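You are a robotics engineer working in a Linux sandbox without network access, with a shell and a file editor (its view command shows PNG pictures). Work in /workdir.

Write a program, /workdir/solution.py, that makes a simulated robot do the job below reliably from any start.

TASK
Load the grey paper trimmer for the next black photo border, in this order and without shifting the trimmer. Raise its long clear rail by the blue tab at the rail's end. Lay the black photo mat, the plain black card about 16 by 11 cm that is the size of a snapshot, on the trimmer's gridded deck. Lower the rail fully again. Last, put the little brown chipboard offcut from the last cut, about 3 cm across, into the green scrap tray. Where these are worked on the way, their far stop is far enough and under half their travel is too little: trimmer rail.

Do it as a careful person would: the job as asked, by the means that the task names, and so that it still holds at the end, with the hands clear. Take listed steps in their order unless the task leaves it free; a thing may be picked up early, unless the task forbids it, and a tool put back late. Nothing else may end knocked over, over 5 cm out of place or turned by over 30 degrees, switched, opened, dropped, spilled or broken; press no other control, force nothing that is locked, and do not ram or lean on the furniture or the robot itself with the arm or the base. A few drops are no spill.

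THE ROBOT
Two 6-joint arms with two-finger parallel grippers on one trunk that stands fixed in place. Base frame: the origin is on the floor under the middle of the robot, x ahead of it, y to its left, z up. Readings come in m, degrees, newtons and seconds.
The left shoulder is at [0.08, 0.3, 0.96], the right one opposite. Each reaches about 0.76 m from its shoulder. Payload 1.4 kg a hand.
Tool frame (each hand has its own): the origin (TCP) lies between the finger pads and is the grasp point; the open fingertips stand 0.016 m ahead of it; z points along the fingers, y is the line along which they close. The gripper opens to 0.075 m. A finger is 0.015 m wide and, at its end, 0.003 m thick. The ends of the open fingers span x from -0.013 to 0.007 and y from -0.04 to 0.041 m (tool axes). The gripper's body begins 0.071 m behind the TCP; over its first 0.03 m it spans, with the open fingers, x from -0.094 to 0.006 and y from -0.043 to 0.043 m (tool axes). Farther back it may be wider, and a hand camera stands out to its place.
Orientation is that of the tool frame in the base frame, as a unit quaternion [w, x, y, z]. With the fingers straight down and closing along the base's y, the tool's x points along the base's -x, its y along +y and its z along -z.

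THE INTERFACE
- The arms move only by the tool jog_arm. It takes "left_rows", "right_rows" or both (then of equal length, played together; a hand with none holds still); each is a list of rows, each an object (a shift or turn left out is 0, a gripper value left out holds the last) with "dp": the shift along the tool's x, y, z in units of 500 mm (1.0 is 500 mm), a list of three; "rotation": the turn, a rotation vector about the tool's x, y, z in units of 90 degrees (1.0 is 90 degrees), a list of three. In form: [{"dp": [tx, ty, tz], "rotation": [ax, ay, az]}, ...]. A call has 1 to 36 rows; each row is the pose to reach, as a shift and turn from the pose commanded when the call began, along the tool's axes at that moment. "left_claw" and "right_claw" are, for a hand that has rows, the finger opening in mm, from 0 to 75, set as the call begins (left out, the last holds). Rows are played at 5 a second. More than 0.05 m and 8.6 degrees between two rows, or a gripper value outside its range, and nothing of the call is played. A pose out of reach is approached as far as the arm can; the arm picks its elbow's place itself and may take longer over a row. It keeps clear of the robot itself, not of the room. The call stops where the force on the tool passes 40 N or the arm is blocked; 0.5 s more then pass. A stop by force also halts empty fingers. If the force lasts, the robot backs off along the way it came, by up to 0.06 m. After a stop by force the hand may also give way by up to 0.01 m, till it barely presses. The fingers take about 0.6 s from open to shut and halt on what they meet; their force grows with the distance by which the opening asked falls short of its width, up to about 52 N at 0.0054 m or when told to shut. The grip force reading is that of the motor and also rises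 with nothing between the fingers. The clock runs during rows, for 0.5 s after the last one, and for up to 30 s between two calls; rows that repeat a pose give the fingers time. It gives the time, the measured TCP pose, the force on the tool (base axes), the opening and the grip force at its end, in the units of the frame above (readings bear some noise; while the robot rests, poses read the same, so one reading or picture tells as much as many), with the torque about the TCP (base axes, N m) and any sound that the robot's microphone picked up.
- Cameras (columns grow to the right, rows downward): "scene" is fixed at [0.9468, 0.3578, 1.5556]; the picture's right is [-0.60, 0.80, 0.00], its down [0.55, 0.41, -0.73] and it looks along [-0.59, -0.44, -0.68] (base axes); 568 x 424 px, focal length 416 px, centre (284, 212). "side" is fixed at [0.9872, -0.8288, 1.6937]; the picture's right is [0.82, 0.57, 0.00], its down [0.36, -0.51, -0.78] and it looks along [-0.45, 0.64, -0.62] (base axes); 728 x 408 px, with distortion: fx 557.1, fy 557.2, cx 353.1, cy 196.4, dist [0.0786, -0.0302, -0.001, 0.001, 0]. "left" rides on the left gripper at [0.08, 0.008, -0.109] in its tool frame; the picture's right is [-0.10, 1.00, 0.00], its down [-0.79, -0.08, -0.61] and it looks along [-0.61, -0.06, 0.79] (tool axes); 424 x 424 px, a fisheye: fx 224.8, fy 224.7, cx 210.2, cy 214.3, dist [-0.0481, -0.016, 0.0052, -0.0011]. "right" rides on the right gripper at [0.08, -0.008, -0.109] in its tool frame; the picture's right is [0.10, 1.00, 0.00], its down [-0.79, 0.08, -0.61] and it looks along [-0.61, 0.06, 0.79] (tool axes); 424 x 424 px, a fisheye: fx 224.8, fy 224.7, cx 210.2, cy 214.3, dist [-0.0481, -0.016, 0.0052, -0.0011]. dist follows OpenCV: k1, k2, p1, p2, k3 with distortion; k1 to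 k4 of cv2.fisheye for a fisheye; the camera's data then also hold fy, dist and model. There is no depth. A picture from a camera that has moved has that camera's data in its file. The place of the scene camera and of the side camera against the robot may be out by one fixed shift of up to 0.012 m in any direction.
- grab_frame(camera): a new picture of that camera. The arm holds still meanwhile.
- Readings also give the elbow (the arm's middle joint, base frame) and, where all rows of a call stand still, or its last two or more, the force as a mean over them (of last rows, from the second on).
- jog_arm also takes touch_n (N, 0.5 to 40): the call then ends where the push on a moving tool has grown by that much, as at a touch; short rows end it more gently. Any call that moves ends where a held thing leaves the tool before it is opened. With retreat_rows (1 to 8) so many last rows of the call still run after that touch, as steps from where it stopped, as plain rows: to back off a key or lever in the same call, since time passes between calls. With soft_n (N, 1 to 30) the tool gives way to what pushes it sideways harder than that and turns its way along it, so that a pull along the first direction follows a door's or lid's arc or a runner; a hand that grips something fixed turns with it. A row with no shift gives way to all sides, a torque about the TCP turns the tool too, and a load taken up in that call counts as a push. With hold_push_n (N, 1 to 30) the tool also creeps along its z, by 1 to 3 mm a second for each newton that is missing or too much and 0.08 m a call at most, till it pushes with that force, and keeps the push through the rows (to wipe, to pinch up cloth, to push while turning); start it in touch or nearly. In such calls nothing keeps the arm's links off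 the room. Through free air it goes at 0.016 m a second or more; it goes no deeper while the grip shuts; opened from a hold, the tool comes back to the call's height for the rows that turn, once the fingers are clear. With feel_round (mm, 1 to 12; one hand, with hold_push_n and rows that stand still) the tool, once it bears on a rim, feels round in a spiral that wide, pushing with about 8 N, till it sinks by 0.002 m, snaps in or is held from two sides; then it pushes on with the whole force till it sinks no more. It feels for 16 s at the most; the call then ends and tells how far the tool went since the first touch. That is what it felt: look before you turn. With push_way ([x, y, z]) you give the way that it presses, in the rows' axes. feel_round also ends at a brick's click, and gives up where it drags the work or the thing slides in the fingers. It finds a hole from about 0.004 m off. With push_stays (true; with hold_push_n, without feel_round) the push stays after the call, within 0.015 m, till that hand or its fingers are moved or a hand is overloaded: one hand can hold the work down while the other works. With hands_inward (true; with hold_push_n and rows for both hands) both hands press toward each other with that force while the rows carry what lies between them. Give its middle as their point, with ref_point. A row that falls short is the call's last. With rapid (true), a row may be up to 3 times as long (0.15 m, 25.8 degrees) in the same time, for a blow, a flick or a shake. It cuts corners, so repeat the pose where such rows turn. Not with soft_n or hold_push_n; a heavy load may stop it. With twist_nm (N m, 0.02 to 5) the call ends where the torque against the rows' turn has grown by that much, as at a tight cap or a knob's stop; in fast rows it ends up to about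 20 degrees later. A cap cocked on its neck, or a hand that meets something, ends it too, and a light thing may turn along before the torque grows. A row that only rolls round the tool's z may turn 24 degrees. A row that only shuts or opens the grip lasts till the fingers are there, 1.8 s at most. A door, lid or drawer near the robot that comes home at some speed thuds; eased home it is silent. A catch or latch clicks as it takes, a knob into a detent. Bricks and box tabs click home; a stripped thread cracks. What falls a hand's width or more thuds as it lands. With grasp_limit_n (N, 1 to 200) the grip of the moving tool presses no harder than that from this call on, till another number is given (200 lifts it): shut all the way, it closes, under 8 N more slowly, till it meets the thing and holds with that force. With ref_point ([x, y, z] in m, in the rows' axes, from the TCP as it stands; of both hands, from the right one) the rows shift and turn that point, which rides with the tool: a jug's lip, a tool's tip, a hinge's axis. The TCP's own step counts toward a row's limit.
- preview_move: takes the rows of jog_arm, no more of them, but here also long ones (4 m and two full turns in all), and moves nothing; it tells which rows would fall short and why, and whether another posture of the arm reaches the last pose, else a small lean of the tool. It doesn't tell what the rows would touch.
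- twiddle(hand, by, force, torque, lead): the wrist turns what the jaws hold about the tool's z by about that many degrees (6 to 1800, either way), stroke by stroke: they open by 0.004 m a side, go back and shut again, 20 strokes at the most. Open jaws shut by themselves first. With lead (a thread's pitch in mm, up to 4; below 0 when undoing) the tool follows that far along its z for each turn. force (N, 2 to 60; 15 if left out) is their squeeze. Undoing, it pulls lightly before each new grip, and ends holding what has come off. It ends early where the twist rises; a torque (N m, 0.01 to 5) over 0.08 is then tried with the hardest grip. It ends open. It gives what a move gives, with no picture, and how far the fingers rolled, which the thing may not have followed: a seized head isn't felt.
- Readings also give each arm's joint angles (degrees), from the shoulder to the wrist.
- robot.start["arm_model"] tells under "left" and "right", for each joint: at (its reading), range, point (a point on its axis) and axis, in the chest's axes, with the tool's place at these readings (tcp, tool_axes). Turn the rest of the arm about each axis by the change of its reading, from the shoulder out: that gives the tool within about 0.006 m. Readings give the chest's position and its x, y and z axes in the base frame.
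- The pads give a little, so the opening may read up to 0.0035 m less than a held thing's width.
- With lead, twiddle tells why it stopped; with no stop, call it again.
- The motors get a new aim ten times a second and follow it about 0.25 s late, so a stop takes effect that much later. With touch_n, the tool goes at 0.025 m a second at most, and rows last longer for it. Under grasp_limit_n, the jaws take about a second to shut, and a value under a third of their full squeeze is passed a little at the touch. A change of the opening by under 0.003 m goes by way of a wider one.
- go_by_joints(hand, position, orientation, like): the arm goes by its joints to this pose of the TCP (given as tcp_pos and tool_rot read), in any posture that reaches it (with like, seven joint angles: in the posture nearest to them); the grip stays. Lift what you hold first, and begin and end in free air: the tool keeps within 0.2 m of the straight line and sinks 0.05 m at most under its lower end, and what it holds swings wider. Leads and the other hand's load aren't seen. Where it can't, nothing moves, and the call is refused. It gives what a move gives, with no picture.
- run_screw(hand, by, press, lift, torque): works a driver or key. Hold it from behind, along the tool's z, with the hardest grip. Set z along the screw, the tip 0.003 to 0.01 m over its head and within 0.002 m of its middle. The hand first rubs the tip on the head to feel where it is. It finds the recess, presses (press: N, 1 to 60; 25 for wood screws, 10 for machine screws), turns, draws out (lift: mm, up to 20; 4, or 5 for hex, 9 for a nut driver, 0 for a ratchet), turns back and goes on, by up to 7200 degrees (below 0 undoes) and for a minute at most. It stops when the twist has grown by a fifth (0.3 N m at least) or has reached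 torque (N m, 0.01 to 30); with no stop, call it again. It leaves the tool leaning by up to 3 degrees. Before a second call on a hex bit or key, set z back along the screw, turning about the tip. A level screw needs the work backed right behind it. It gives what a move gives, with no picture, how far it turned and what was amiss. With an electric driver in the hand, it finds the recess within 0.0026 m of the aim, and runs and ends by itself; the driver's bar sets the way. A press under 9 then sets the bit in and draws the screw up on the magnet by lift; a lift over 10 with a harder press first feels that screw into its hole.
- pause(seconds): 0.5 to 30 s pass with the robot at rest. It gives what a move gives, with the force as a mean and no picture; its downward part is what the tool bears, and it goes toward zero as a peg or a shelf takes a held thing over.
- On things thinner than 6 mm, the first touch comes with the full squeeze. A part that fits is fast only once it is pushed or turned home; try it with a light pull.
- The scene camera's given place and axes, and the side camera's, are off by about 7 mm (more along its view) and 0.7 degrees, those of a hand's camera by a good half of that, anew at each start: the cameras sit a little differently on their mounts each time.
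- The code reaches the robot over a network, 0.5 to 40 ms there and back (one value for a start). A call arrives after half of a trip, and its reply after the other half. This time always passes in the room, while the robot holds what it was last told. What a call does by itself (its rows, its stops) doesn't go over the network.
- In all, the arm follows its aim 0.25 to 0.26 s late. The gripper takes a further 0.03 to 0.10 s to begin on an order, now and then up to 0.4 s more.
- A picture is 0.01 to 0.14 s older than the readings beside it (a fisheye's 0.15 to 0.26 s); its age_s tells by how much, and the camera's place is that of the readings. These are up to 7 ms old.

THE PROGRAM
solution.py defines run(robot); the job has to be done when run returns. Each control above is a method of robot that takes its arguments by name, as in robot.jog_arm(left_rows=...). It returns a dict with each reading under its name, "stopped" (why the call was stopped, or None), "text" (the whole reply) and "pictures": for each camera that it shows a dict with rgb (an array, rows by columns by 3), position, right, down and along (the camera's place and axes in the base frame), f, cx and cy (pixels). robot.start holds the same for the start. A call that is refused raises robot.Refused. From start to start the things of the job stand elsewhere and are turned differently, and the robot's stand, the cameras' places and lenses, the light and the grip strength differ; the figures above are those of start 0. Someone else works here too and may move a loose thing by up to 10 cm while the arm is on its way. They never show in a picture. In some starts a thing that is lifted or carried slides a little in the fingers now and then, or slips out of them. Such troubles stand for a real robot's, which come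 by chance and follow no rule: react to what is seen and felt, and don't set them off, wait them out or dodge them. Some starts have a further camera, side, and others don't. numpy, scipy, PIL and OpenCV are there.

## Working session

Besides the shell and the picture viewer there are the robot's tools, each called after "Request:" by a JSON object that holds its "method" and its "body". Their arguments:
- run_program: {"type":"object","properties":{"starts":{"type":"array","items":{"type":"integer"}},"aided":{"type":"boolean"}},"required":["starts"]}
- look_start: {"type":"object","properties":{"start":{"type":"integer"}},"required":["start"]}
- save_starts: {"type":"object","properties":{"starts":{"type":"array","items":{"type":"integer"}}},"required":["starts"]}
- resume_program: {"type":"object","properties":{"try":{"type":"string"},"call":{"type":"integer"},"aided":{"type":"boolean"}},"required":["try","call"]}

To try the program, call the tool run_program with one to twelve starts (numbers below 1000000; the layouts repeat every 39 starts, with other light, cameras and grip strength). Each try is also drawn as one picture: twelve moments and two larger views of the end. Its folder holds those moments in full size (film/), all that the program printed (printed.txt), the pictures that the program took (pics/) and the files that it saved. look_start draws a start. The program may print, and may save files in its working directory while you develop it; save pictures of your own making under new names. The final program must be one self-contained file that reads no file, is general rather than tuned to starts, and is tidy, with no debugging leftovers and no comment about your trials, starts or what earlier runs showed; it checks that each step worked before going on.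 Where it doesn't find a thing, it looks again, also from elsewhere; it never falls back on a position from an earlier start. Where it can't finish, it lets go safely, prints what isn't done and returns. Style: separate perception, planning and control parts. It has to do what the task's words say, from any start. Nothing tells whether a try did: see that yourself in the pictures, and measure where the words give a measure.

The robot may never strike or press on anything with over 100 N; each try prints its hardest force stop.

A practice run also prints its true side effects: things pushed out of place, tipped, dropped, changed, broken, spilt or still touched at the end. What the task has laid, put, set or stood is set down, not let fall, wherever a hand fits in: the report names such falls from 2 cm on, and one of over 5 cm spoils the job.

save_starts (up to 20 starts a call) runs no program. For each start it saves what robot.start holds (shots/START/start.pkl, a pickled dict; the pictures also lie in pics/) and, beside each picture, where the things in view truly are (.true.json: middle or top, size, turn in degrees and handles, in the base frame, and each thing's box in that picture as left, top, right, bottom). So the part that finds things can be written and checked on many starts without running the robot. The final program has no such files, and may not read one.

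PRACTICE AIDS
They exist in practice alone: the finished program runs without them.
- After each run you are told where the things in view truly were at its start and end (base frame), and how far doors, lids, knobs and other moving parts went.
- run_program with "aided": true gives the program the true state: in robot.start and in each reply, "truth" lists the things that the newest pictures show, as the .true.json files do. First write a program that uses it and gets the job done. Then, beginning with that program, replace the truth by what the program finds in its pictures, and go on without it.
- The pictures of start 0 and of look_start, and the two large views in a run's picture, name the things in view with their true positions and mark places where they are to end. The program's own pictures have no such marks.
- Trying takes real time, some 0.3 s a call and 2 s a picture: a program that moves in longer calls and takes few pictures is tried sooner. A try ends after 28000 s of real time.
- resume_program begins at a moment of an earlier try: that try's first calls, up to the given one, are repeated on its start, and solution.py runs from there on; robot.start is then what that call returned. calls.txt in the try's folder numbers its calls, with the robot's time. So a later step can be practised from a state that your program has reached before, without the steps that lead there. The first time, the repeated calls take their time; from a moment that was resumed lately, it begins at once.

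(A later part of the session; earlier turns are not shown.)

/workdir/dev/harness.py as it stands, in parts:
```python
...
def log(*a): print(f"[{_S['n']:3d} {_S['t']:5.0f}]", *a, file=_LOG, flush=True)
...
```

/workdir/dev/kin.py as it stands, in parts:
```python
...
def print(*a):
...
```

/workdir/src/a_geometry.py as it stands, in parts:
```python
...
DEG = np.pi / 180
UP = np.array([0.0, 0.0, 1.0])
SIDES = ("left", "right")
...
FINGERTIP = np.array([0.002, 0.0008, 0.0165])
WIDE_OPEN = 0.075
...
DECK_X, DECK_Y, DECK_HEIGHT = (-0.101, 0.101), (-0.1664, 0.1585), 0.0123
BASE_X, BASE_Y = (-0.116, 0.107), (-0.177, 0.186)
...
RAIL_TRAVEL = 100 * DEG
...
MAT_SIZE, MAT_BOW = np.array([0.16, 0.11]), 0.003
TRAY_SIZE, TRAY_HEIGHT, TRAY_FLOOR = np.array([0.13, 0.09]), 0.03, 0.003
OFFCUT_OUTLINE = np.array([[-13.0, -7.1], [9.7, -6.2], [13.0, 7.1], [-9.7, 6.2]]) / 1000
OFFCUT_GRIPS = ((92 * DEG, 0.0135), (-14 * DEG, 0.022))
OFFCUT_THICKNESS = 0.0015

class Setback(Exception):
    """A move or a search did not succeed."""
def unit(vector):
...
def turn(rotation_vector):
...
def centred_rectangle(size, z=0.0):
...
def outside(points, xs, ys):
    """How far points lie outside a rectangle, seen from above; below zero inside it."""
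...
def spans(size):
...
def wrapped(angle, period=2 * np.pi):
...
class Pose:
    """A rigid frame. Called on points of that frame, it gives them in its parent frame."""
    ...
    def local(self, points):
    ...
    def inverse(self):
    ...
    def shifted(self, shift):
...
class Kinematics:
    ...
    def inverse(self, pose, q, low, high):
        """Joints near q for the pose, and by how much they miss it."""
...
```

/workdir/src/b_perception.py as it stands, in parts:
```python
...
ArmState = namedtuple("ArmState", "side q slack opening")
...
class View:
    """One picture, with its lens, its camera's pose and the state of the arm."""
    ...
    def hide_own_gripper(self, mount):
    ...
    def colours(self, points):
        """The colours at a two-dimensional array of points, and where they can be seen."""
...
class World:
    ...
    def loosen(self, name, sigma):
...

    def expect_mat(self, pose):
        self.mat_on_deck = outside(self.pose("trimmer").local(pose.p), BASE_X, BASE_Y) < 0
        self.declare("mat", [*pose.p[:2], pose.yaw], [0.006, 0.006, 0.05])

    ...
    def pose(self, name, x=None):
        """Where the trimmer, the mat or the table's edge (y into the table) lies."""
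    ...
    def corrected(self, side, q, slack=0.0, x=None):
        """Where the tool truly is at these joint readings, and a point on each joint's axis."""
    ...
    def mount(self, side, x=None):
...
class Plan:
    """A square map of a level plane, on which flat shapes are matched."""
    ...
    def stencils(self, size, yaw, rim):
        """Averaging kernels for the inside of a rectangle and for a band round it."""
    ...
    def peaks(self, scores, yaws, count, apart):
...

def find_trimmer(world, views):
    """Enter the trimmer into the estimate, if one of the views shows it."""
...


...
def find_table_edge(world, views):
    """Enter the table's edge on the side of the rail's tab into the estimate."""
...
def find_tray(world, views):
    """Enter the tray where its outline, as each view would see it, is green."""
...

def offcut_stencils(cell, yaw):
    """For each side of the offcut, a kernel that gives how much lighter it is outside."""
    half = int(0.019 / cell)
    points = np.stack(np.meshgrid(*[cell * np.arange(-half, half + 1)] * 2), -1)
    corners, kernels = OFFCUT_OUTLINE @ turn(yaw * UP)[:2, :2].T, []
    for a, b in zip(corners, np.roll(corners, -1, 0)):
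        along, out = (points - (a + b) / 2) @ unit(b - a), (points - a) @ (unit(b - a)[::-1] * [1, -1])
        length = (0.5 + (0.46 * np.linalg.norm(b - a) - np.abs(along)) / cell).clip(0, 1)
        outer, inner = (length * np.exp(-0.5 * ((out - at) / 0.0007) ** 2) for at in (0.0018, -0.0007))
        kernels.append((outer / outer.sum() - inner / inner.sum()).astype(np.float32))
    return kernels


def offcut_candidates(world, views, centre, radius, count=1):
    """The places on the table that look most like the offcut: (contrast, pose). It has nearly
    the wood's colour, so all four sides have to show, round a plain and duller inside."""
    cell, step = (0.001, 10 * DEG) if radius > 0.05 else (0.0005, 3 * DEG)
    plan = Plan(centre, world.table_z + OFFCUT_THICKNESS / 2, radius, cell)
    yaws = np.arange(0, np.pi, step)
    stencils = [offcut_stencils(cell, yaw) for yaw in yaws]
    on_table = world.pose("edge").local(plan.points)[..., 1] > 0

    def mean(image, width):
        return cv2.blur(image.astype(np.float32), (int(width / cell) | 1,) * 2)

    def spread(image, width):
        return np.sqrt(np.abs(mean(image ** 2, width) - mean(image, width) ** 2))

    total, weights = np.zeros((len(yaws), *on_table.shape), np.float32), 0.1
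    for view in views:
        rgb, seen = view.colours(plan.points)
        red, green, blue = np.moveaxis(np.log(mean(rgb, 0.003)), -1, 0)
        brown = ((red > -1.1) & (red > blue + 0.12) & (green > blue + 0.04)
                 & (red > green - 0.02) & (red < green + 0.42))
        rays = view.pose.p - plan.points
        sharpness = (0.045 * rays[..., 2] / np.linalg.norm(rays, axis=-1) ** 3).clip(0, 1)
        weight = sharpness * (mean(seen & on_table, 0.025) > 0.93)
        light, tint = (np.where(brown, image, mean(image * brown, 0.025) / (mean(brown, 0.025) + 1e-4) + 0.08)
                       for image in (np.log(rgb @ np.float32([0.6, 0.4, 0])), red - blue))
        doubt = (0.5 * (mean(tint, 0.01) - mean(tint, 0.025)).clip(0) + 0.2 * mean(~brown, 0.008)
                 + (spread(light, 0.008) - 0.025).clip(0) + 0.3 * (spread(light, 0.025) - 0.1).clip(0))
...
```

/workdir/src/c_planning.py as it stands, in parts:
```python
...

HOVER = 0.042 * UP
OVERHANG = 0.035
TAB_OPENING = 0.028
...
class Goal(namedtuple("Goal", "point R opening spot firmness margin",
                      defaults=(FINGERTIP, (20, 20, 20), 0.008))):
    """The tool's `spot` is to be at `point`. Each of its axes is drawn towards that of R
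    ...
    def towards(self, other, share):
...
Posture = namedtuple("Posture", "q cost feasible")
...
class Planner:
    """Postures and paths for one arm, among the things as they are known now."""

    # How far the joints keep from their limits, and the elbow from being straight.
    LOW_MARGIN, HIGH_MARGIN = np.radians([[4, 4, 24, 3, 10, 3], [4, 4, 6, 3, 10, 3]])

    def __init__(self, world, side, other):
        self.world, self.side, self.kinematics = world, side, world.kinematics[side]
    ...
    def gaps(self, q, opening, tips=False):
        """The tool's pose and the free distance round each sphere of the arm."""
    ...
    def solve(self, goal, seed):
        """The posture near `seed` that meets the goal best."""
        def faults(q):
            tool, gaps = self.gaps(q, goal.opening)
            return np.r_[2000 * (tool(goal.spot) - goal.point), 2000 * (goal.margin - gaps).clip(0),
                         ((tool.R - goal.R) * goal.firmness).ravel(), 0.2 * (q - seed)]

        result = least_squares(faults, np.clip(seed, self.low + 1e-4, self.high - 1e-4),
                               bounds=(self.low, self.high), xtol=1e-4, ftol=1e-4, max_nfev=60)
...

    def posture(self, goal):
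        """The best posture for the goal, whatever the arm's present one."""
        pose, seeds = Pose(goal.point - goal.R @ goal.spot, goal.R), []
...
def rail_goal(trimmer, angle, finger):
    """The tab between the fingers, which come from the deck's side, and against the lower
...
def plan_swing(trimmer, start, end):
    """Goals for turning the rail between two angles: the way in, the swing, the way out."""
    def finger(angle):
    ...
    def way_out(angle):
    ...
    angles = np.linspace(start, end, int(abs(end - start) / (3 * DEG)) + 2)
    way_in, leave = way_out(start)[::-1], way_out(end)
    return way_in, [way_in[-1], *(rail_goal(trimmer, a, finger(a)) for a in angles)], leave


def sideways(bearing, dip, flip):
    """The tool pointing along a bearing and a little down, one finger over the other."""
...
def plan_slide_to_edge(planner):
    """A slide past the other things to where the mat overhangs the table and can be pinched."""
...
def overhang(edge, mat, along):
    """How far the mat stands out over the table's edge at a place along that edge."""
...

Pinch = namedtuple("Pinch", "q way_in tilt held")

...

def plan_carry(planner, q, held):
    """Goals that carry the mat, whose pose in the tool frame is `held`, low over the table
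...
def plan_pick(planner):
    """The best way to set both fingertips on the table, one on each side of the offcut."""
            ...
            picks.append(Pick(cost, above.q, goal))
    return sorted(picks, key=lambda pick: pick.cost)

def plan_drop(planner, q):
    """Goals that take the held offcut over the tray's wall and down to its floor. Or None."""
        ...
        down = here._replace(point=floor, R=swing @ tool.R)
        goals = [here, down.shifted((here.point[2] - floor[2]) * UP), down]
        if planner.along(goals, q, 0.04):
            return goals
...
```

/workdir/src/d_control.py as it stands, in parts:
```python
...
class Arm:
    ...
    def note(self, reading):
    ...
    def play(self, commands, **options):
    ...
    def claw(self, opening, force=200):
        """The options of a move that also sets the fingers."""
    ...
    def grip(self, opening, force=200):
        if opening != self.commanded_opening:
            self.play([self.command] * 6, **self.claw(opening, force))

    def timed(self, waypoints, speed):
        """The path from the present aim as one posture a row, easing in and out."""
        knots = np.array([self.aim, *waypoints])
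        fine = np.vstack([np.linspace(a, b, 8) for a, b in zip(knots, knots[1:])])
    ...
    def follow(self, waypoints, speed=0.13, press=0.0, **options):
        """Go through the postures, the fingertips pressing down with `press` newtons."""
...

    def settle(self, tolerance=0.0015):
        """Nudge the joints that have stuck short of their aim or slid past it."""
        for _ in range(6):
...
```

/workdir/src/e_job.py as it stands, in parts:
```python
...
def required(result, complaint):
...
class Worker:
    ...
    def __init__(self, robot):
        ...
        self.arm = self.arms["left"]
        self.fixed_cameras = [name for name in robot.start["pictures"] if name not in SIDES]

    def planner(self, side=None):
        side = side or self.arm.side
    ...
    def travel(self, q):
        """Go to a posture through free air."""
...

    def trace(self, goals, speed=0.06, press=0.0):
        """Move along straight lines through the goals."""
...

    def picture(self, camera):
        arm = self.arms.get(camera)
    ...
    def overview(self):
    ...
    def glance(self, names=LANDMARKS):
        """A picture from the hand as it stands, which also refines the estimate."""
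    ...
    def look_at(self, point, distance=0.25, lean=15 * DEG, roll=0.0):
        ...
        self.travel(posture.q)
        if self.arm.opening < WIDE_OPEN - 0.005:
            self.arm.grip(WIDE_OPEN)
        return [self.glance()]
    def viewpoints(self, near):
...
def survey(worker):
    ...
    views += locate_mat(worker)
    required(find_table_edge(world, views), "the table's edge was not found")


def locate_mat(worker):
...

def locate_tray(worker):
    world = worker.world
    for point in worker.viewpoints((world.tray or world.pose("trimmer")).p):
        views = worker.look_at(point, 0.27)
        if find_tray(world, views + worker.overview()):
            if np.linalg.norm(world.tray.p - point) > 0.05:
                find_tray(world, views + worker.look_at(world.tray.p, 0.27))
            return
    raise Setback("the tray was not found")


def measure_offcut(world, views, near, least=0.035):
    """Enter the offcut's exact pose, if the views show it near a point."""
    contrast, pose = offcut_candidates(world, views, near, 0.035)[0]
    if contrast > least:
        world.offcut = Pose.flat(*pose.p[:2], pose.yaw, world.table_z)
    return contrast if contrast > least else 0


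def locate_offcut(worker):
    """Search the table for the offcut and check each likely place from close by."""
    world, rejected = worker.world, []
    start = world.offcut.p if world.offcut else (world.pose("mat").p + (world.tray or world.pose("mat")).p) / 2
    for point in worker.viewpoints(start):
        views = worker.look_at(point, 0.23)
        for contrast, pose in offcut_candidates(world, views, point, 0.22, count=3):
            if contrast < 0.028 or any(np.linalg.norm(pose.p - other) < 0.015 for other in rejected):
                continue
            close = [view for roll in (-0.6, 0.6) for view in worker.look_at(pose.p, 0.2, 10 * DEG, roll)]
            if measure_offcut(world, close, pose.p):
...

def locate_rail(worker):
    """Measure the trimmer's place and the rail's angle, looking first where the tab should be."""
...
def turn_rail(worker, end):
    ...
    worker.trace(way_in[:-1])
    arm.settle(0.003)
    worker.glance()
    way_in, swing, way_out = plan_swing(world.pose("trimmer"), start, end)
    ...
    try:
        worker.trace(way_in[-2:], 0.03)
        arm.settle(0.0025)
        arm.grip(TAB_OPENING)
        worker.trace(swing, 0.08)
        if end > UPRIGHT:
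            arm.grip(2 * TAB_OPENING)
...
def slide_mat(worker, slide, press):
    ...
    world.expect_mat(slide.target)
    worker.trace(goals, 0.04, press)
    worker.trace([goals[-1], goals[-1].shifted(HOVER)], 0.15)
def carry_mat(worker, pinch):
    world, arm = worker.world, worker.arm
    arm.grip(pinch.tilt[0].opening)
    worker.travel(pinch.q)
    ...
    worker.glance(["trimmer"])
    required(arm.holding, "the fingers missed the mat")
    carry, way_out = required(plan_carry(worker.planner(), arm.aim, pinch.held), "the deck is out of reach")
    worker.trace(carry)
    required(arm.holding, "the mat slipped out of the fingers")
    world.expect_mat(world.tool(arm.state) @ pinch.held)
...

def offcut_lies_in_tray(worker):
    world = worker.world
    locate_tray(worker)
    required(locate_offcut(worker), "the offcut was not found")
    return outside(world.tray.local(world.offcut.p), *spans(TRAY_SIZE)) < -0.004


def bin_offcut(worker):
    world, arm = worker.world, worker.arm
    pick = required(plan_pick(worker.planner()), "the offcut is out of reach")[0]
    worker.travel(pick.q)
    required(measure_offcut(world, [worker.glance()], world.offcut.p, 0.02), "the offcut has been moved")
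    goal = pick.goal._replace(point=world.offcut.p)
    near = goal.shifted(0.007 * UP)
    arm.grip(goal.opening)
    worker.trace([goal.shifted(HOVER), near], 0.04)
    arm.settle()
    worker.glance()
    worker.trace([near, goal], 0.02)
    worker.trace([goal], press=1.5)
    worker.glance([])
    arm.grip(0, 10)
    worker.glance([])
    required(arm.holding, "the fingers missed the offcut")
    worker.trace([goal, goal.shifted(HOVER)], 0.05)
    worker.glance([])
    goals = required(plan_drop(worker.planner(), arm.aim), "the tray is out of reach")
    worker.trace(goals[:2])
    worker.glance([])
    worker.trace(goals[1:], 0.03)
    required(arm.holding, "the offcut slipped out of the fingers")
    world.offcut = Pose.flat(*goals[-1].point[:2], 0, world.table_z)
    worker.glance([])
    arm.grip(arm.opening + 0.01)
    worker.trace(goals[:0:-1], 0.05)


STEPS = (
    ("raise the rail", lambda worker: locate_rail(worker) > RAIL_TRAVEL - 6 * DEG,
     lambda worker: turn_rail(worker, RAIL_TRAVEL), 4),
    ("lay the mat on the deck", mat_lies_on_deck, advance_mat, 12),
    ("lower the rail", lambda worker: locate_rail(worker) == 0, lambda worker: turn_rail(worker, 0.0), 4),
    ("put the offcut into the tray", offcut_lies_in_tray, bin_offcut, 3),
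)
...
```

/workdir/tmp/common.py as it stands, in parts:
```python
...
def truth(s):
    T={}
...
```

View /workdir/tmp/a.png

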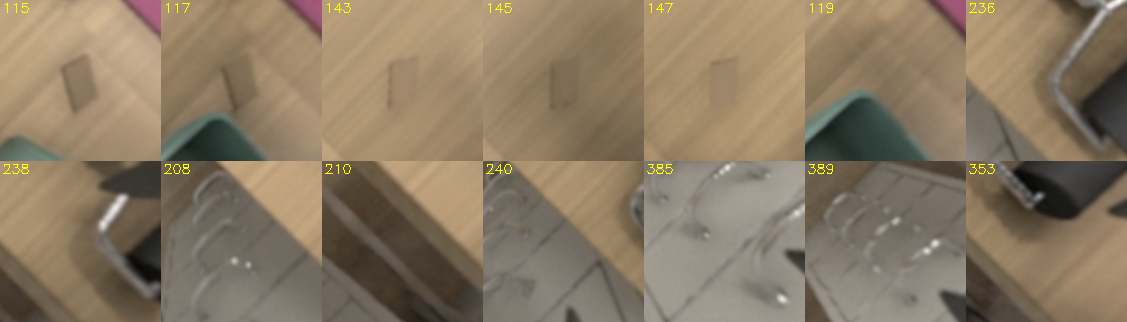

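```bash
cd /workdir/tmp && cat t_off.py; cat > t2.py <<'E'
from simworld import *
L=[]
for s in range(39):
    W=true_world(s)
    if W.offcut: L.append((s,*(W.pose('trimmer').local(W.offcut.p)[:2]*1e3).round().astype(int).tolist()))
print(sorted(L,key=lambda x:x[2]))
E
python t2.py
```

```text
from simworld import *
from mont import mont
out=[]; ims=[]
for s in range(39):
    t={x['name']:x for x in json.load(open(f'/workdir/shots/{s}/pics/000_left.true.json'))['things']}.get('chipboard offcut')
    W=true_world(s); st=start(s); v=View('left',st['pictures']['left'],ArmState('left',W.kinematics['left'].home,0,0.075)); v.hide_own_gripper(W.mount('left'))
    t0=time.time(); c=offcut_candidates(W,[v],W.pose('trimmer')([-0.25,0.12,0]),0.3,2)
    b=t.get('box') if t else None
    hit=[b is not None and np.abs(v.project(p.p)-[(b[0]+b[2])/2,(b[1]+b[3])/2]).max()<5 for _,p in c]
    out.append(f"{s}:"+" ".join(f"{x*1e3:.0f}{'*' if h else ''}" for (x,p),h in zip(c,hit)))
    for (x,p),h in zip(c,hit):
        if not h:
            im=(v.colours(p(Plan([0,0],0,0.04,0.0006).points))[0][::-1,:,::-1]*150).clip(0,255).astype(np.uint8).copy(); cv2.putText(im,f'{s} {x*1e3:.0f}',(2,14),0,0.5,(0,0,255)); ims.append((x,im))
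print(" | ".join(out),time.time()-t0)
ims.sort(key=lambda a:-a[0]); mont([a[1] for a in ims[:20]],10,'/workdir/tmp/a.png')
[(27, -342, 33), (1, -344, 55), (38, -351, 95), (20, -348, 96), (28, -149, 101), (6, -321, 103), (19, -218, 113), (0, -222, 116), (23, -186, 119), (15, -383, 125), (26, -354, 125), (7, -231, 127), (11, -294, 128), (17, -207, 128), (24, -153, 128), (32, -195, 131), (36, -322, 139), (37, -327, 140), (22, -235, 141), (18, -232, 143), (30, -259, 143), (10, -295, 145), (34, -179, 145), (4, -213, 147), (35, -180, 149), (29, -236, 151), (3, -193, 153), (21, -379, 153), (25, -185, 153), (12, -190, 159), (33, -156, 172), (2, -264, 174), (14, -197, 177), (16, -225, 182), (9, -161, 184), (5, -149, 197), (8, -181, 205), (13, -141, 212), (31, -195, 229)]
```

```bash
cd /workdir && python - <<'E'
def sub(p, a, b, new):
    s=open(p).read(); i=s.index(a); j=s.index(b,i) if b else len(s)
    open(p,'w').write(s[:i]+new+s[j:])
def rep(p, a, b):
    s=open(p).read(); assert s.count(a)==1,(a,s.count(a)); open(p,'w').write(s.replace(a,b))
import inspect
open('tmp/ed.py','w').write('''def sub(p, a, b, new):
    p='/workdir/src/'+F[p]; s=open(p).read(); i=s.index(a); j=s.index(b,i) if b else len(s)
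    open(p,'w').write(s[:i]+new+s[j:])
def rep(p, a, b):
    p='/workdir/src/'+F[p]; s=open(p).read(); assert s.count(a)==1,(a,s.count(a)); open(p,'w').write(s.replace(a,b))
F=dict(a='a_geometry.py',b='b_perception.py',c='c_planning.py',d='d_control.py',e='e_job.py')
''')
E
cd tmp && python - <<'E'
from ed import *
# ---- perception
rep('a','OFFCUT_THICKNESS = 0.0015','OFFCUT_SIZE, OFFCUT_THICKNESS = np.array([0.023, 0.0135]), 0.0015')
rep('b','''    def expect_mat(self, pose):
        self.mat_on_deck = outside(self.pose("trimmer").local(pose.p), BASE_X, BASE_Y) < 0
''','''    def over_trimmer(self, point):
        return outside(self.pose("trimmer").local(point), BASE_X, BASE_Y) < 0

    def ground(self, point):
        """The point of the table or of the deck that lies under a point."""
        return np.r_[point[:2], self.table_z + DECK_HEIGHT * self.over_trimmer(point)]

    def expect_mat(self, pose):
        self.mat_on_deck = self.over_trimmer(pose.p)
''')
rep('b','''def find_trimmer(world, views):''','''def is_brown(rgb):
    """Chipboard, and the table's wood."""
    red, green, blue = np.moveaxis(rgb, -1, 0)
    return ((red > 0.33) & (red > 1.22 * blue) & (green > 1.08 * blue)
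            & (red > green) & (red < 1.5 * green))


def find_trimmer(world, views):''')
sub('b','\n\n\n\n\ndef offcut_stencils',None,'''


def offcut_stencils(cell, yaw):
    """For each side of the offcut, a kernel that gives how much lighter it is outside."""
    half = int(0.019 / cell)
    points = np.stack(np.meshgrid(*[cell * np.arange(-half, half + 1)] * 2), -1)
    corners, kernels = OFFCUT_OUTLINE @ turn(yaw * UP)[:2, :2].T, []
    for a, b in zip(corners, np.roll(corners, -1, 0)):
        along, out = (points - (a + b) / 2) @ unit(b - a), (points - a) @ (unit(b - a)[::-1] * [1, -1])
        length = (0.5 + (0.46 * np.linalg.norm(b - a) - np.abs(along)) / cell).clip(0, 1)
        outer, inner = (length * np.exp(-0.5 * ((out - at) / 0.0007) ** 2) for at in (0.0018, -0.0007))
        kernels.append((outer / outer.sum() - inner / inner.sum()).astype(np.float32))
    return kernels


def offcut_likeness(plan, rgb, yaws):
    """How much each place of a plan looks like the offcut, for each of its turns. On the wood,
    whose colour it shares, all four sides have to show round a plain and duller inside; on
    anything else its colour tells."""
    def mean(image, width):
        return cv2.blur(image.astype(np.float32), (int(width / plan.cell) | 1,) * 2)

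    def spread(image, width):
        return np.sqrt(np.abs(mean(image ** 2, width) - mean(image, width) ** 2))

    brown = is_brown(mean(rgb, 0.003))
    light, tint = np.log(rgb @ np.float32([0.6, 0.4, 0])), np.log(rgb[..., 0] / rgb[..., 2])
    doubt = (0.5 * (mean(tint, 0.01) - mean(tint, 0.025)).clip(0) + 0.2 * mean(~brown, 0.025)
             + (spread(light, 0.008) - 0.025).clip(0) + 0.3 * (spread(light, 0.025) - 0.1).clip(0))
    for yaw in yaws:
        sides = np.clip([cv2.filter2D(light, -1, kernel) for kernel in offcut_stencils(plan.cell, yaw)], -0.1, 0.08)
        inside, band = plan.stencils(OFFCUT_SIZE, yaw, 0.012)
        on_wood = (sides.min(0) + sides.mean(0)) / 2 - doubt
        elsewhere = 0.2 * (cv2.filter2D(brown.astype(np.float32), -1, inside - 2 * band) - 0.5)
        yield cv2.dilate(np.maximum(on_wood, elsewhere), np.ones((3, 3), np.uint8))


def offcut_candidates(world, views, centre, radius, count=1):
    """The places on the table that look most like the offcut: (likeness, pose)."""
    cell, step = (0.001, 10 * DEG) if radius > 0.05 else (0.0005, 3 * DEG)
    plan = Plan(centre, world.ground(centre)[2] + OFFCUT_THICKNESS / 2, radius, cell)
    yaws = np.arange(0, np.pi, step)
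    on_table = world.pose("edge").local(plan.points)[..., 1] > 0
    total, weights = np.zeros((len(yaws), *on_table.shape), np.float32), 0.1
    for view in views:
        rgb, seen = view.colours(plan.points)
        rays = view.pose.p - plan.points
        sharpness = (0.045 * rays[..., 2] / np.linalg.norm(rays, axis=-1) ** 3).clip(0, 1)
        whole = cv2.blur(np.float32(seen & on_table), (int(0.025 / cell),) * 2) > 0.93
        for layer, likeness in zip(total, offcut_likeness(plan, rgb, yaws)):
            layer += sharpness * whole * likeness
        weights = weights + sharpness * whole
    return plan.peaks(total / weights, yaws, count, 0.02)


def find_offcut(world, views, near, radius=0.035, least=0.035):
    """Enter the offcut, if the views show it near a point."""
    likeness, pose = offcut_candidates(world, views, near, radius)[0]
    if likeness > least:
        world.offcut = Pose(world.ground(pose.p), pose.R)
    return likeness > least


def find_offcut_in_tray(world, views):
    """Whether a view shows a brown patch of the offcut's size on the tray's floor."""
    plan = Plan(world.tray.p, world.table_z + TRAY_FLOOR, 0.12, 0.001)
    on_floor = outside(world.tray.local(plan.points), *spans(TRAY_SIZE)) < 0.002
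    for view in views:
        rgb, seen = view.colours(plan.points)
        count, patches = cv2.connectedComponents(np.uint8(is_brown(cv2.blur(rgb, (3, 3))) & seen))
        for patch in (patches == label for label in range(1, count)):
            if 0.35 < patch.sum() * plan.cell ** 2 / OFFCUT_SIZE.prod() < 2 and on_floor[patch].all():
                return True
    return False
''')
# ---- planning
rep('c','''            return np.r_[2000 * (tool(goal.spot) - goal.point), 2000 * (goal.margin - gaps).clip(0),
                         ((tool.R - goal.R) * goal.firmness).ravel(), 0.2 * (q - seed)]
''','''            musts = 2000 * np.r_[tool(goal.spot) - goal.point, (goal.margin - gaps).clip(0)]
            wishes = ((tool.R - goal.R) * goal.firmness).ravel()
            return musts, wishes, np.r_[0.2 * (q - seed), 5 * max(self.BENT_ELBOW - q[2], 0)]
''')
sub('c','        result = least_squares(faults','\n    def posture','''        q = least_squares(lambda q: np.concatenate(faults(q)),
                          np.clip(seed, self.low + 1e-4, self.high - 1e-4),
                          bounds=(self.low, self.high), xtol=1e-4, ftol=1e-4, max_nfev=60).x
        musts, wishes, _ = faults(q)
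        return Posture(q, wishes @ wishes, np.abs(musts).max() < 3)
''')
rep('c','''[4, 4, 6, 3, 10, 3]])
''','''[4, 4, 6, 3, 10, 3]])
    BENT_ELBOW = 45 * DEG
''')
sub('c','Pinch = namedtuple','def plan_carry','''def wedge_goals(R, far_side, width, bite):
    """The stages in which the fingers shut on the mat's overhang. It stays wedged between the
    lower finger and the upper one's tip, and tilts up about its far side to lie along them."""
    flip, incline = np.sign(R[2, 1]), np.arccos(abs(R[2, 1]))
    inward, goals = unit(flip * R[:, 1] * [1, 1, 0]), []
    for slope in np.linspace(0, incline, int(incline / (9 * DEG)) + 2):
        tilt = max(slope - 12 * DEG, slope / 3) + 1.5 * DEG
        gap = bite * np.sin(incline - slope) + 0.001
        goals.append(Goal(far_side + (width - bite) * (np.sin(tilt) * UP - np.cos(tilt) * inward), R,
                          gap, FINGERTIP + [0, flip * gap / 2, 0], (30, 30, 30), 0.01))
    return goals[:-1] + [goals[-1]._replace(opening=0)]


Pinch = namedtuple("Pinch", "q way_in stages held")


def plan_pinch(planner, mat):
    """How to take the overhanging mat, with the fingers as level as the room allows. Or None."""
    def cost(choice):
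        incline, slant, offset, _ = choice
        return incline + 0.5 * abs(slant) + 400 * abs(offset)

    edge = planner.world.pose("edge")
    middle, far = edge.local(mat.p)[0], edge.local(mat(centred_rectangle(MAT_SIZE)))[:, 1].max()
    choices = itertools.product((12, 24, 34, 43, 52, 60), (0, -20, 20), (0, 0.033, -0.033), (1, -1))
    for choice in sorted(choices, key=cost):
        (incline, slant), (offset, flip) = np.radians(choice[:2]), choice[2:]
        free = overhang(edge, mat, middle + offset)
        bite = min(0.03, (free - 0.007) / np.cos(incline) ** 2, free + 0.003)
        if bite < 0.019 / np.sqrt(np.cos(incline)):
            continue
        flat = sideways(edge.yaw + np.pi / 2 + slant, 0, flip)
        R = turn(-incline * edge.R[:, 0]) @ flat
        stages = wedge_goals(R, edge([middle + offset, far, 0]), far + free, bite)
        around = stages[0]._replace(opening=stages[0].opening + 0.03)
        before = around.shifted(-(bite * np.cos(incline) + 0.012) * R[:, 2])
        posture = planner.posture(before)
        if not posture.feasible or posture.cost > 8:
            continue
        above = before.shifted(HOVER)._replace(firmness=(8, 4, 4))
        path = planner.along([before, above], posture.q, 0.03)
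        if path and planner.along([before, around, stages[-1]], posture.q, 0.03):
            rim = FINGERTIP - [0, 0, bite * (1 + np.cos(incline)) / 2]
            held = Pose(edge([middle + offset, -free, 0]) - flat @ rim, flat).inverse() @ mat
            return Pinch(path[-1].q, [above, before, around], stages, held)
    return None


''')
rep('c','''    return sorted(picks, key=lambda pick: pick.cost)''','''    return min(picks, key=lambda pick: pick.cost, default=None)''')
rep('c','''        goals = [here, down.shifted((here.point[2] - floor[2]) * UP), down]
''','''        goals = [here, down.shifted(HOVER - (floor - tray.p) * UP), down]
''')
rep('c','HOVER = 0.042 * UP\nOVERHANG = 0.035','HOVER = 0.048 * UP\nOVERHANG = 0.037')
# ---- control
sub('d','\n    def settle',None,'')
rep('d','''            self.play([self.command] * 6, **self.claw(opening, force))
''','''            self.play([self.command] * 6, **self.claw(opening, force))

    def rest(self):
        self.note(self.robot.pause(seconds=1.0))
''')
# ---- job
sub('e','    def trace(self','    def picture','''    def trace(self, goals, speed=0.06, **options):
        """Move along straight lines through the goals."""
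        postures = required(self.planner().along(goals, self.arm.aim), "a move is out of reach")
        required(self.arm.follow([p.q for p in postures], speed, **options), "a move was cut short")

    def approach(self, start, goal):
        """Move to a goal accurately: stop on the way, and make up for the miss found there.
        Gives the goal as it was amended."""
        halt = start.towards(goal, 0.6)
        self.trace([start, halt], 0.03)
        meant = self.world.corrected(self.arm.side, self.arm.aim)[0]
        miss = self.world.tool(self.arm.state)(goal.spot) - meant(goal.spot)
        goal = goal.shifted(-0.8 * miss.clip(-0.005, 0.005))
        self.trace([halt, goal], 0.02)
        return goal

    def back_off(self):
        """Set down whatever is held, and draw the hand back into free air."""
        def here(spot):
            tool = self.world.tool(self.arm.state)
            return Goal(tool(spot), tool.R, self.arm.opening, spot, (3, 3, 3), 0.003)

        def go(goal):
            self.arm.follow([self.planner().solve(goal, self.arm.aim).q], 0.04)

        self.arm.rest()
        if self.arm.holding:
            goal = here(self.foot)
            go(goal._replace(point=self.world.ground(goal.point) + TRAY_FLOOR * UP))
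            self.arm.grip(self.arm.opening + 0.014)
        goal = here(FINGERTIP)
        go(goal.shifted(0.03 * UP - 0.04 * goal.R[:, 2]))

''')
rep('e','''if name not in SIDES]
''','''if name not in SIDES]
        self.foot = FINGERTIP  # the lowest point of what is held, in the tool frame
''')
rep('e','''        if self.arm.opening < WIDE_OPEN - 0.005:
''','''        if self.arm.opening < WIDE_OPEN - 0.005 and not self.arm.holding:
''')
rep('e','''    required(find_table_edge(world, views), "the table's edge was not found")
''','''    required(find_table_edge(world, views), "the table's edge was not found")
    find_offcut(world, views[-1:], world.pose("mat").p, 0.2)
''')
sub('e','def locate_tray','def locate_rail','''def locate_tray(worker):
    """Measure the tray from close by, searching for it if need be. Gives the views of it."""
    world = worker.world
    for point in worker.viewpoints((world.tray or world.pose("trimmer")).p):
        views = worker.look_at(point, 0.25, 5 * DEG) + worker.overview()
        if find_tray(world, views):
            if np.linalg.norm(world.tray.p - point) > 0.05:
                views += worker.look_at(world.tray.p, 0.25, 5 * DEG)
                find_tray(world, views)
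            return views
    raise Setback("the tray was not found")


def locate_offcut(worker):
    """Search the table for the offcut, and check each likely place from close by."""
    world, rejected = worker.world, []
    for point in worker.viewpoints((world.offcut or world.tray).p):
        views = worker.look_at(point, 0.23)
        for likeness, pose in offcut_candidates(world, views, point, 0.22, count=3):
            if likeness < 0.025 or any(np.linalg.norm(pose.p - other) < 0.015 for other in rejected):
                continue
            close = [view for roll in (-0.6, 0.6) for view in worker.look_at(pose.p, 0.2, 10 * DEG, roll)]
            if find_offcut(world, close, pose.p):
                return
            rejected.append(pose.p)
    raise Setback("the offcut was not found")


''')
rep('e','''    arm.settle(0.003)
''','')
rep('e','''        worker.trace(way_in[-2:], 0.03)
        arm.settle(0.0025)
        arm.grip(TAB_OPENING)
        worker.trace(swing, 0.08)
''','''        at_tab = worker.approach(*way_in[-2:])
        arm.grip(TAB_OPENING)
        worker.trace([at_tab, *swing], 0.08)
''')
rep('c','''    way_in, leave = way_out(start)[::-1], way_out(end)
    return way_in, [way_in[-1], *(rail_goal(trimmer, a, finger(a)) for a in angles)], leave
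''','''    return way_out(start)[::-1], [rail_goal(trimmer, a, finger(a)) for a in angles], way_out(end)
''')
rep('e','worker.trace(goals, 0.04, press)','worker.trace(goals, 0.04, press=press)')
sub('e','    arm.grip(pinch.tilt[0].opening)','    required(arm.holding, "the fingers missed the mat")','''    above, before, around = pinch.way_in
    arm.grip(around.opening)
    worker.travel(pinch.q)
    worker.glance()
    worker.trace([above, before], 0.05)
    worker.glance()
    world.loosen("mat", [0.005, 0.005, 0.05])
    amendment = worker.approach(before, around).point - around.point
    for stage in pinch.stages:
        arm.grip(stage.opening, 30) if stage is pinch.stages[0] else worker.trace([stage.shifted(amendment)], **arm.claw(stage.opening, 30))
    arm.rest()
    worker.glance([])
''')
rep('e','''    worker.trace(carry)
''','''    worker.foot = carry[0].spot
    worker.trace(carry)
''')
sub('e','def offcut_lies_in_tray','STEPS = (','''def offcut_lies_in_tray(worker):
    return find_offcut_in_tray(worker.world, locate_tray(worker))


def pick_offcut(worker):
    world, arm = worker.world, worker.arm
    locate_offcut(worker)
    was, pick = world.offcut, required(plan_pick(worker.planner()), "the offcut is out of reach")
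    worker.travel(pick.q)
    required(find_offcut(world, [worker.glance()], was.p, least=0.02)
             and np.linalg.norm(world.offcut.p - was.p) < 0.005
             and abs(wrapped(world.offcut.yaw - was.yaw, np.pi)) < 12 * DEG, "the offcut has been moved")
    arm.grip(pick.goal.opening)
    goal = pick.goal._replace(point=world.offcut.p)
    goal = worker.approach(goal.shifted(HOVER), goal)
    worker.trace([goal], press=1.5)
    worker.glance([])
    worker.foot = FINGERTIP
    arm.grip(0, 10)
    required(arm.holding, "the fingers missed the offcut")
    worker.trace([goal, pick.goal.shifted(HOVER)], 0.05)
    required(arm.holding, "the offcut slipped out of the fingers")


def bin_offcut(worker):
    world, arm = worker.world, worker.arm
    pick_offcut(worker)
    for _ in range(3):
        was = world.tray
        here, above, down = required(plan_drop(worker.planner(), arm.aim), "the tray is out of reach")
        worker.trace([here, above])
        if not find_tray(world, [worker.glance(), *worker.overview()]):
            locate_tray(worker)
        elif np.linalg.norm(world.tray.p - was.p) < 0.012:
            worker.trace([above, down], 0.03)
            required(arm.holding, "the offcut slipped out of the fingers")
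            arm.grip(arm.opening + 0.01)
            worker.trace([down, above], 0.05)
            return
    raise Setback("the tray has been moved")


''')
rep('e','offcut_lies_in_tray, bin_offcut, 3)','offcut_lies_in_tray, bin_offcut, 8)')
E
cat > t_all.py <<'E'
from simworld import *
from multiprocessing import Pool
def one(s):
    W=true_world(s); W.rail_angle=RAIL_TRAVEL; P=lambda: Planner(W,'left',parked(W,'right')); o=f"{s}:"
    if s in MATS:
        sl=plan_slide_to_edge(P())
        if sl:
            W.expect_mat(sl.target); p=plan_pinch(P(),W.pose('mat')); q=P().along([*p.way_in,*p.stages],p.q)
            c=q and plan_carry(P(),q[-1].q,p.held)
            o+=f" slide{len(sl.goals)} inc{np.degrees(np.arccos(abs(p.stages[0].R[2,1]))):.0f} path{bool(q)} carry{bool(c)}"
        else: o+=" NOSLIDE"
        for a,b in((0,RAIL_TRAVEL),(RAIL_TRAVEL,0)):
            W.rail_angle=a; wi,sw,wo=plan_swing(W.pose('trimmer'),a,b); q=P().posture(wi[0]); W.rail_angle=None
            r=P().along(wi+sw+wo,q.q); o+=f" rail{q.feasible and r and round(np.degrees(min(x.q[2] for x in r)))}"
    W.rail_angle=0; k=plan_pick(P())
    if k:
        r=P().along([k.goal.shifted(HOVER),k.goal],k.q); d=plan_drop(P(),k.q)
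        T=P().gaps(r[-1].q,0)[0]
        o+=f" open{k.goal.opening*1e3:.0f} lean{np.degrees(np.arccos(-T.R[2,2])):.0f} el{np.degrees(r[-1].q[2]):.0f}"+("" if d else " NODROP")
    else: o+=" NOPICK"
    return o
MATS=(0,1,2,8,10,11,6,15,21,27)
with Pool(2) as p: print(" | ".join(p.map(one,range(39),1)))
E
time python t_all.py; python t_off.py
```

```text
0: slide2 inc52 pathTrue carryTrue rail30 rail28 open26 lean0 el54 | 1: slide2 inc52 pathTrue carryTrue rail42 rail43 open26 lean0 el134 | 2: slide2 inc52 pathTrue carryTrue rail41 rail42 open26 lean0 el79 | 3: open26 lean0 el89 | 4: open26 lean0 el87 | 5: open26 lean8 el45 | 6: slide2 inc12 pathTrue carryFalse rail72 rail77 open26 lean0 el139 | 7: open26 lean0 el92 | 8: slide2 inc24 pathTrue carryTrue rail26 rail26 open26 lean19 el44 | 9: open26 lean12 el44 | 10: slide2 inc43 pathTrue carryTrue rail38 rail38 open26 lean0 el86 | 11: slide2 inc34 pathTrue carryTrue rail36 rail36 open26 lean0 el91 | 12: open26 lean4 el45 | 13: open35 lean29 el44 | 14: open26 lean5 el45 | 15: slide2 inc12 pathTrue carryFalse rail67 rail71 open26 lean0 el130 | 16: open26 lean0 el48 | 17: open26 lean4 el45 | 18: open26 lean0 el75 | 19: open26 lean0 el59 | 20: open26 lean0 el107 | 21: slide2 inc12 pathTrue carryTrue rail55 rail61 open26 lean0 el120 | 22: open26 lean0 el91 | 23: open26 lean6 el45 | 24: open26 lean0 el51 | 25: open26 lean0 el64 | 26: open26 lean0 el92 | 27: slide2 inc52 pathTrue carryTrue rail41 rail42 open26 lean0 el124 | 28: open26 lean4 el45 | 29: open26 lean0 el73 | 30: open26 lean0 el72 | 31: open26 lean13 el44 | 32: open26 lean0 el83 | 33: open26 lean3 el44 | 34: open26 lean0 el59 | 35: open26 lean0 el54 | 36: open26 lean0 el84 | 37: open26 lean0 el93 | 38: open26 lean0 el124
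0:36 23 | 1:70* 19 | 2:65* 21 | 3:57* 19 | 4:19 19 | 5:57* 21 | 6:19 11 | 7:41* 17 | 8:36* 23 | 9:50* 21 | 10:20 19 | 11:67* 20 | 12:57* 30 | 13:16 15 | 14:46* 25 | 15:68* 23 | 16:54* 18 | 17:53* 20 | 18:30 21 | 19:46* 17 | 20:66* 42 | 21:71* 21 | 22:60* 23 | 23:22 21* | 24:18 16 | 25:63* 19 | 26:51* 19 | 27:59* 20 | 28:21 17 | 29:52* 22 | 30:64* 19 | 31:45* 22 | 32:21 21 | 33:26 18 | 34:58* 16 | 35:54* 24 | 36:57* 18 | 37:69* 20 | 38:61* 30 1.6960062980651855
real	1m33.127s
user	3m2.440s
sys	0m0.645s
```

```bash
cd /workdir/tmp && cat > t3.py <<'E'
from simworld import *
for s in (6,15):
    W=true_world(s); W.rail_angle=RAIL_TRAVEL; P=lambda: Planner(W,'left',parked(W,'right'))
    sl=plan_slide_to_edge(P()); W.expect_mat(sl.target); p=plan_pinch(P(),W.pose('mat')); q=P().along([*p.way_in,*p.stages],p.q)
    print(s,W.pose('trimmer').p*1e3,W.pose('mat').p*1e3,np.degrees(q[-1].q),p.stages[0].R[:,2]*10,p.stages[0].R[2,1]*10, np.degrees(P().low),np.degrees(P().high))
    pl=P(); so=pl.solve
    def f(g,seed):
        r=so(g,seed)
        if not r.feasible or g.opening>0 and abs(g.spot-FINGERTIP).max()<1e-6:
            t,gaps=pl.gaps(r.q,g.opening); print('  ',r.feasible,g.point*1e3,np.degrees(r.q),round(r.cost,1),'miss',(t(g.spot)-g.point)*1e3,'gap',gaps.argmin(),round(gaps.min()*1e3),t.R[:,2]*10,g.R[:,2]*10)
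        return r
    pl.solve=f; plan_carry(pl,q[-1].q,p.held)
E
python t3.py
```

```text
6 [467. 380. 772.] [257. 288. 760.] [  49.   67.  105.   82.  130. -100.] [ 0. 10. -2.] -9.781476007338057 [-144.  -84.   26.  -85.   12. -115.] [169. 114. 169.  85. 168. 115.]
   True [482. 413. 787.] [ -8.  65.  49.  85.  93. -98.] 44.5 miss [-0. -0. -0.] gap 12 55 [-3.  0. -9.] [-9. -0. -4.]
   False [505. 369. 788.] [  22.   72.   67.   85.  158. -115.] 1853.3 miss [-0. -1.  2.] gap 5 1 [ 1. 10. -3.] [10.  0. -3.]
   True [500. 365. 787.] [  14.   71.   62.   85.  142. -115.] 212.4 miss [-0. -0.  1.] gap 5 2 [-2.  9. -5.] [ 0.  9. -4.]
   True [434. 395. 787.] [-25.  61.  62.  75.  59. -31.] 18.8 miss [ 0. -0.  0.] gap 17 3 [-0. -6. -8.] [-0. -9. -4.]
15 [417. 430. 772.] [207. 338. 760.] [  40.   67.  111.   80.  119. -100.] [-3.  9. -2.] -9.781476007338057 [-144.  -84.   26.  -85.   12. -115.] [169. 114. 169.  85. 168. 115.]
   False [467. 444. 788.] [  17.   68.   81.   85.  161. -115.] 1271.1 miss [-0. -1.  3.] gap 5 0 [ 0. 10. -2.] [ 9.  3. -3.]
   True [435. 449. 787.] [-16.  62.  55.  85.  89. -87.] 38.9 miss [-0. -0. -0.] gap 12 52 [-4. -1. -9.] [-9. -3. -4.]
   True [436. 412. 787.] [   9.   66.   76.   85.  140. -115.] 40.8 miss [-0. -0.  0.] gap 17 3 [-3.  8. -4.] [-3.  9. -4.]
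   True [398. 448. 787.] [-35.  47.  85.  55.  63. -17.] 29.3 miss [ 0. -0.  0.] gap 17 3 [ 2. -4. -9.] [ 3. -9. -4.]
```

View /workdir/tmp/a.png

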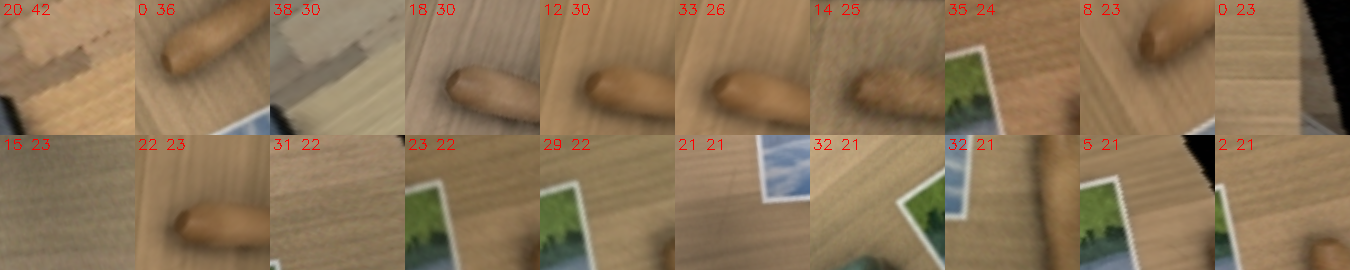

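```bash
cd /workdir/tmp && cat > t4.py <<'E'
from simworld import *
def chroma(rgb): l=np.log(rgb); return l[...,:2]-l[...,1:]
o=[]
for s in range(39):
    t={x['name']:x for x in json.load(open(f'/workdir/shots/{s}/pics/000_left.true.json'))['things']}.get('chipboard offcut')
    W=true_world(s); st=start(s); v=View('left',st['pictures']['left'],ArmState('left',W.kinematics['left'].home,0,0.075)); v.hide_own_gripper(W.mount('left'))
    px=v.rgb[v.free>0]; c=chroma(px); w=np.median(c[(c.sum(1)>0.1)&(c[:,1]>0)&(px[:,0]>0.5)],0)
    if not t or 'box' not in t: continue
    b=t['box']; x,y=int((b[0]+b[2])/2),int((b[1]+b[3])/2)
    if not v.free[y,x]: continue
    oc=chroma(v.rgb[y-1:y+2,x-1:x+2].mean((0,1)))
    rgb,seen=v.colours(Plan(W.tray.p,0.763,0.02,0.004).points); tc=chroma(rgb[seen].mean(0)) if seen.any() else w
    o.append((s,*(w*100),*((oc-w)*100),*((tc-w)*100)))
o=np.array(o); print(o[np.argsort(o[:,1]+o[:,2])].T.round().astype(int))
E
python t4.py
```

```text
[[ 38  11  15  19  31   1  21  30  29  25  14  17  36   5  37  16   9   2   7  10  22  23   8  27  26  12  34   3  20  35]
 [  9  12  11  12  15  14  17  15  13  16  16  17  19  17  17  18  17  18  18  18  18  17  19  19  20  18  24  18  20  24]
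 [ 21  19  21  24  23  24  22  25  28  25  26  25  24  26  26  25  27  26  27  28  28  29  28  28  29  30  26  32  31  29]
 [  2   0   2   0   1   0   1   0   1   0   1   1   0   0   3   1   0   0   1   1   0   1   1   0   1   2   0   2   2   1]
 [ -1  -1   3   0   1   0  -1  -1  -1   0  -2   0   1   0   0   0   0   1  -1   3   0   0   0  -1   3   0   2   2   1   3]
 [-40 -42 -45   0   0   0 -44 -43   0   0 -43 -42   0 -43 -43   0 -42 -45 -39 -46 -44   0 -42 -42   0 -44 -45 -42 -43 -43]
 [-21 -22 -19   0   0   0 -21 -21   0   0 -21 -22   0 -21 -21   0 -22 -21 -23 -20 -20   0 -21 -20   0 -20 -18 -20 -20 -19]]
```

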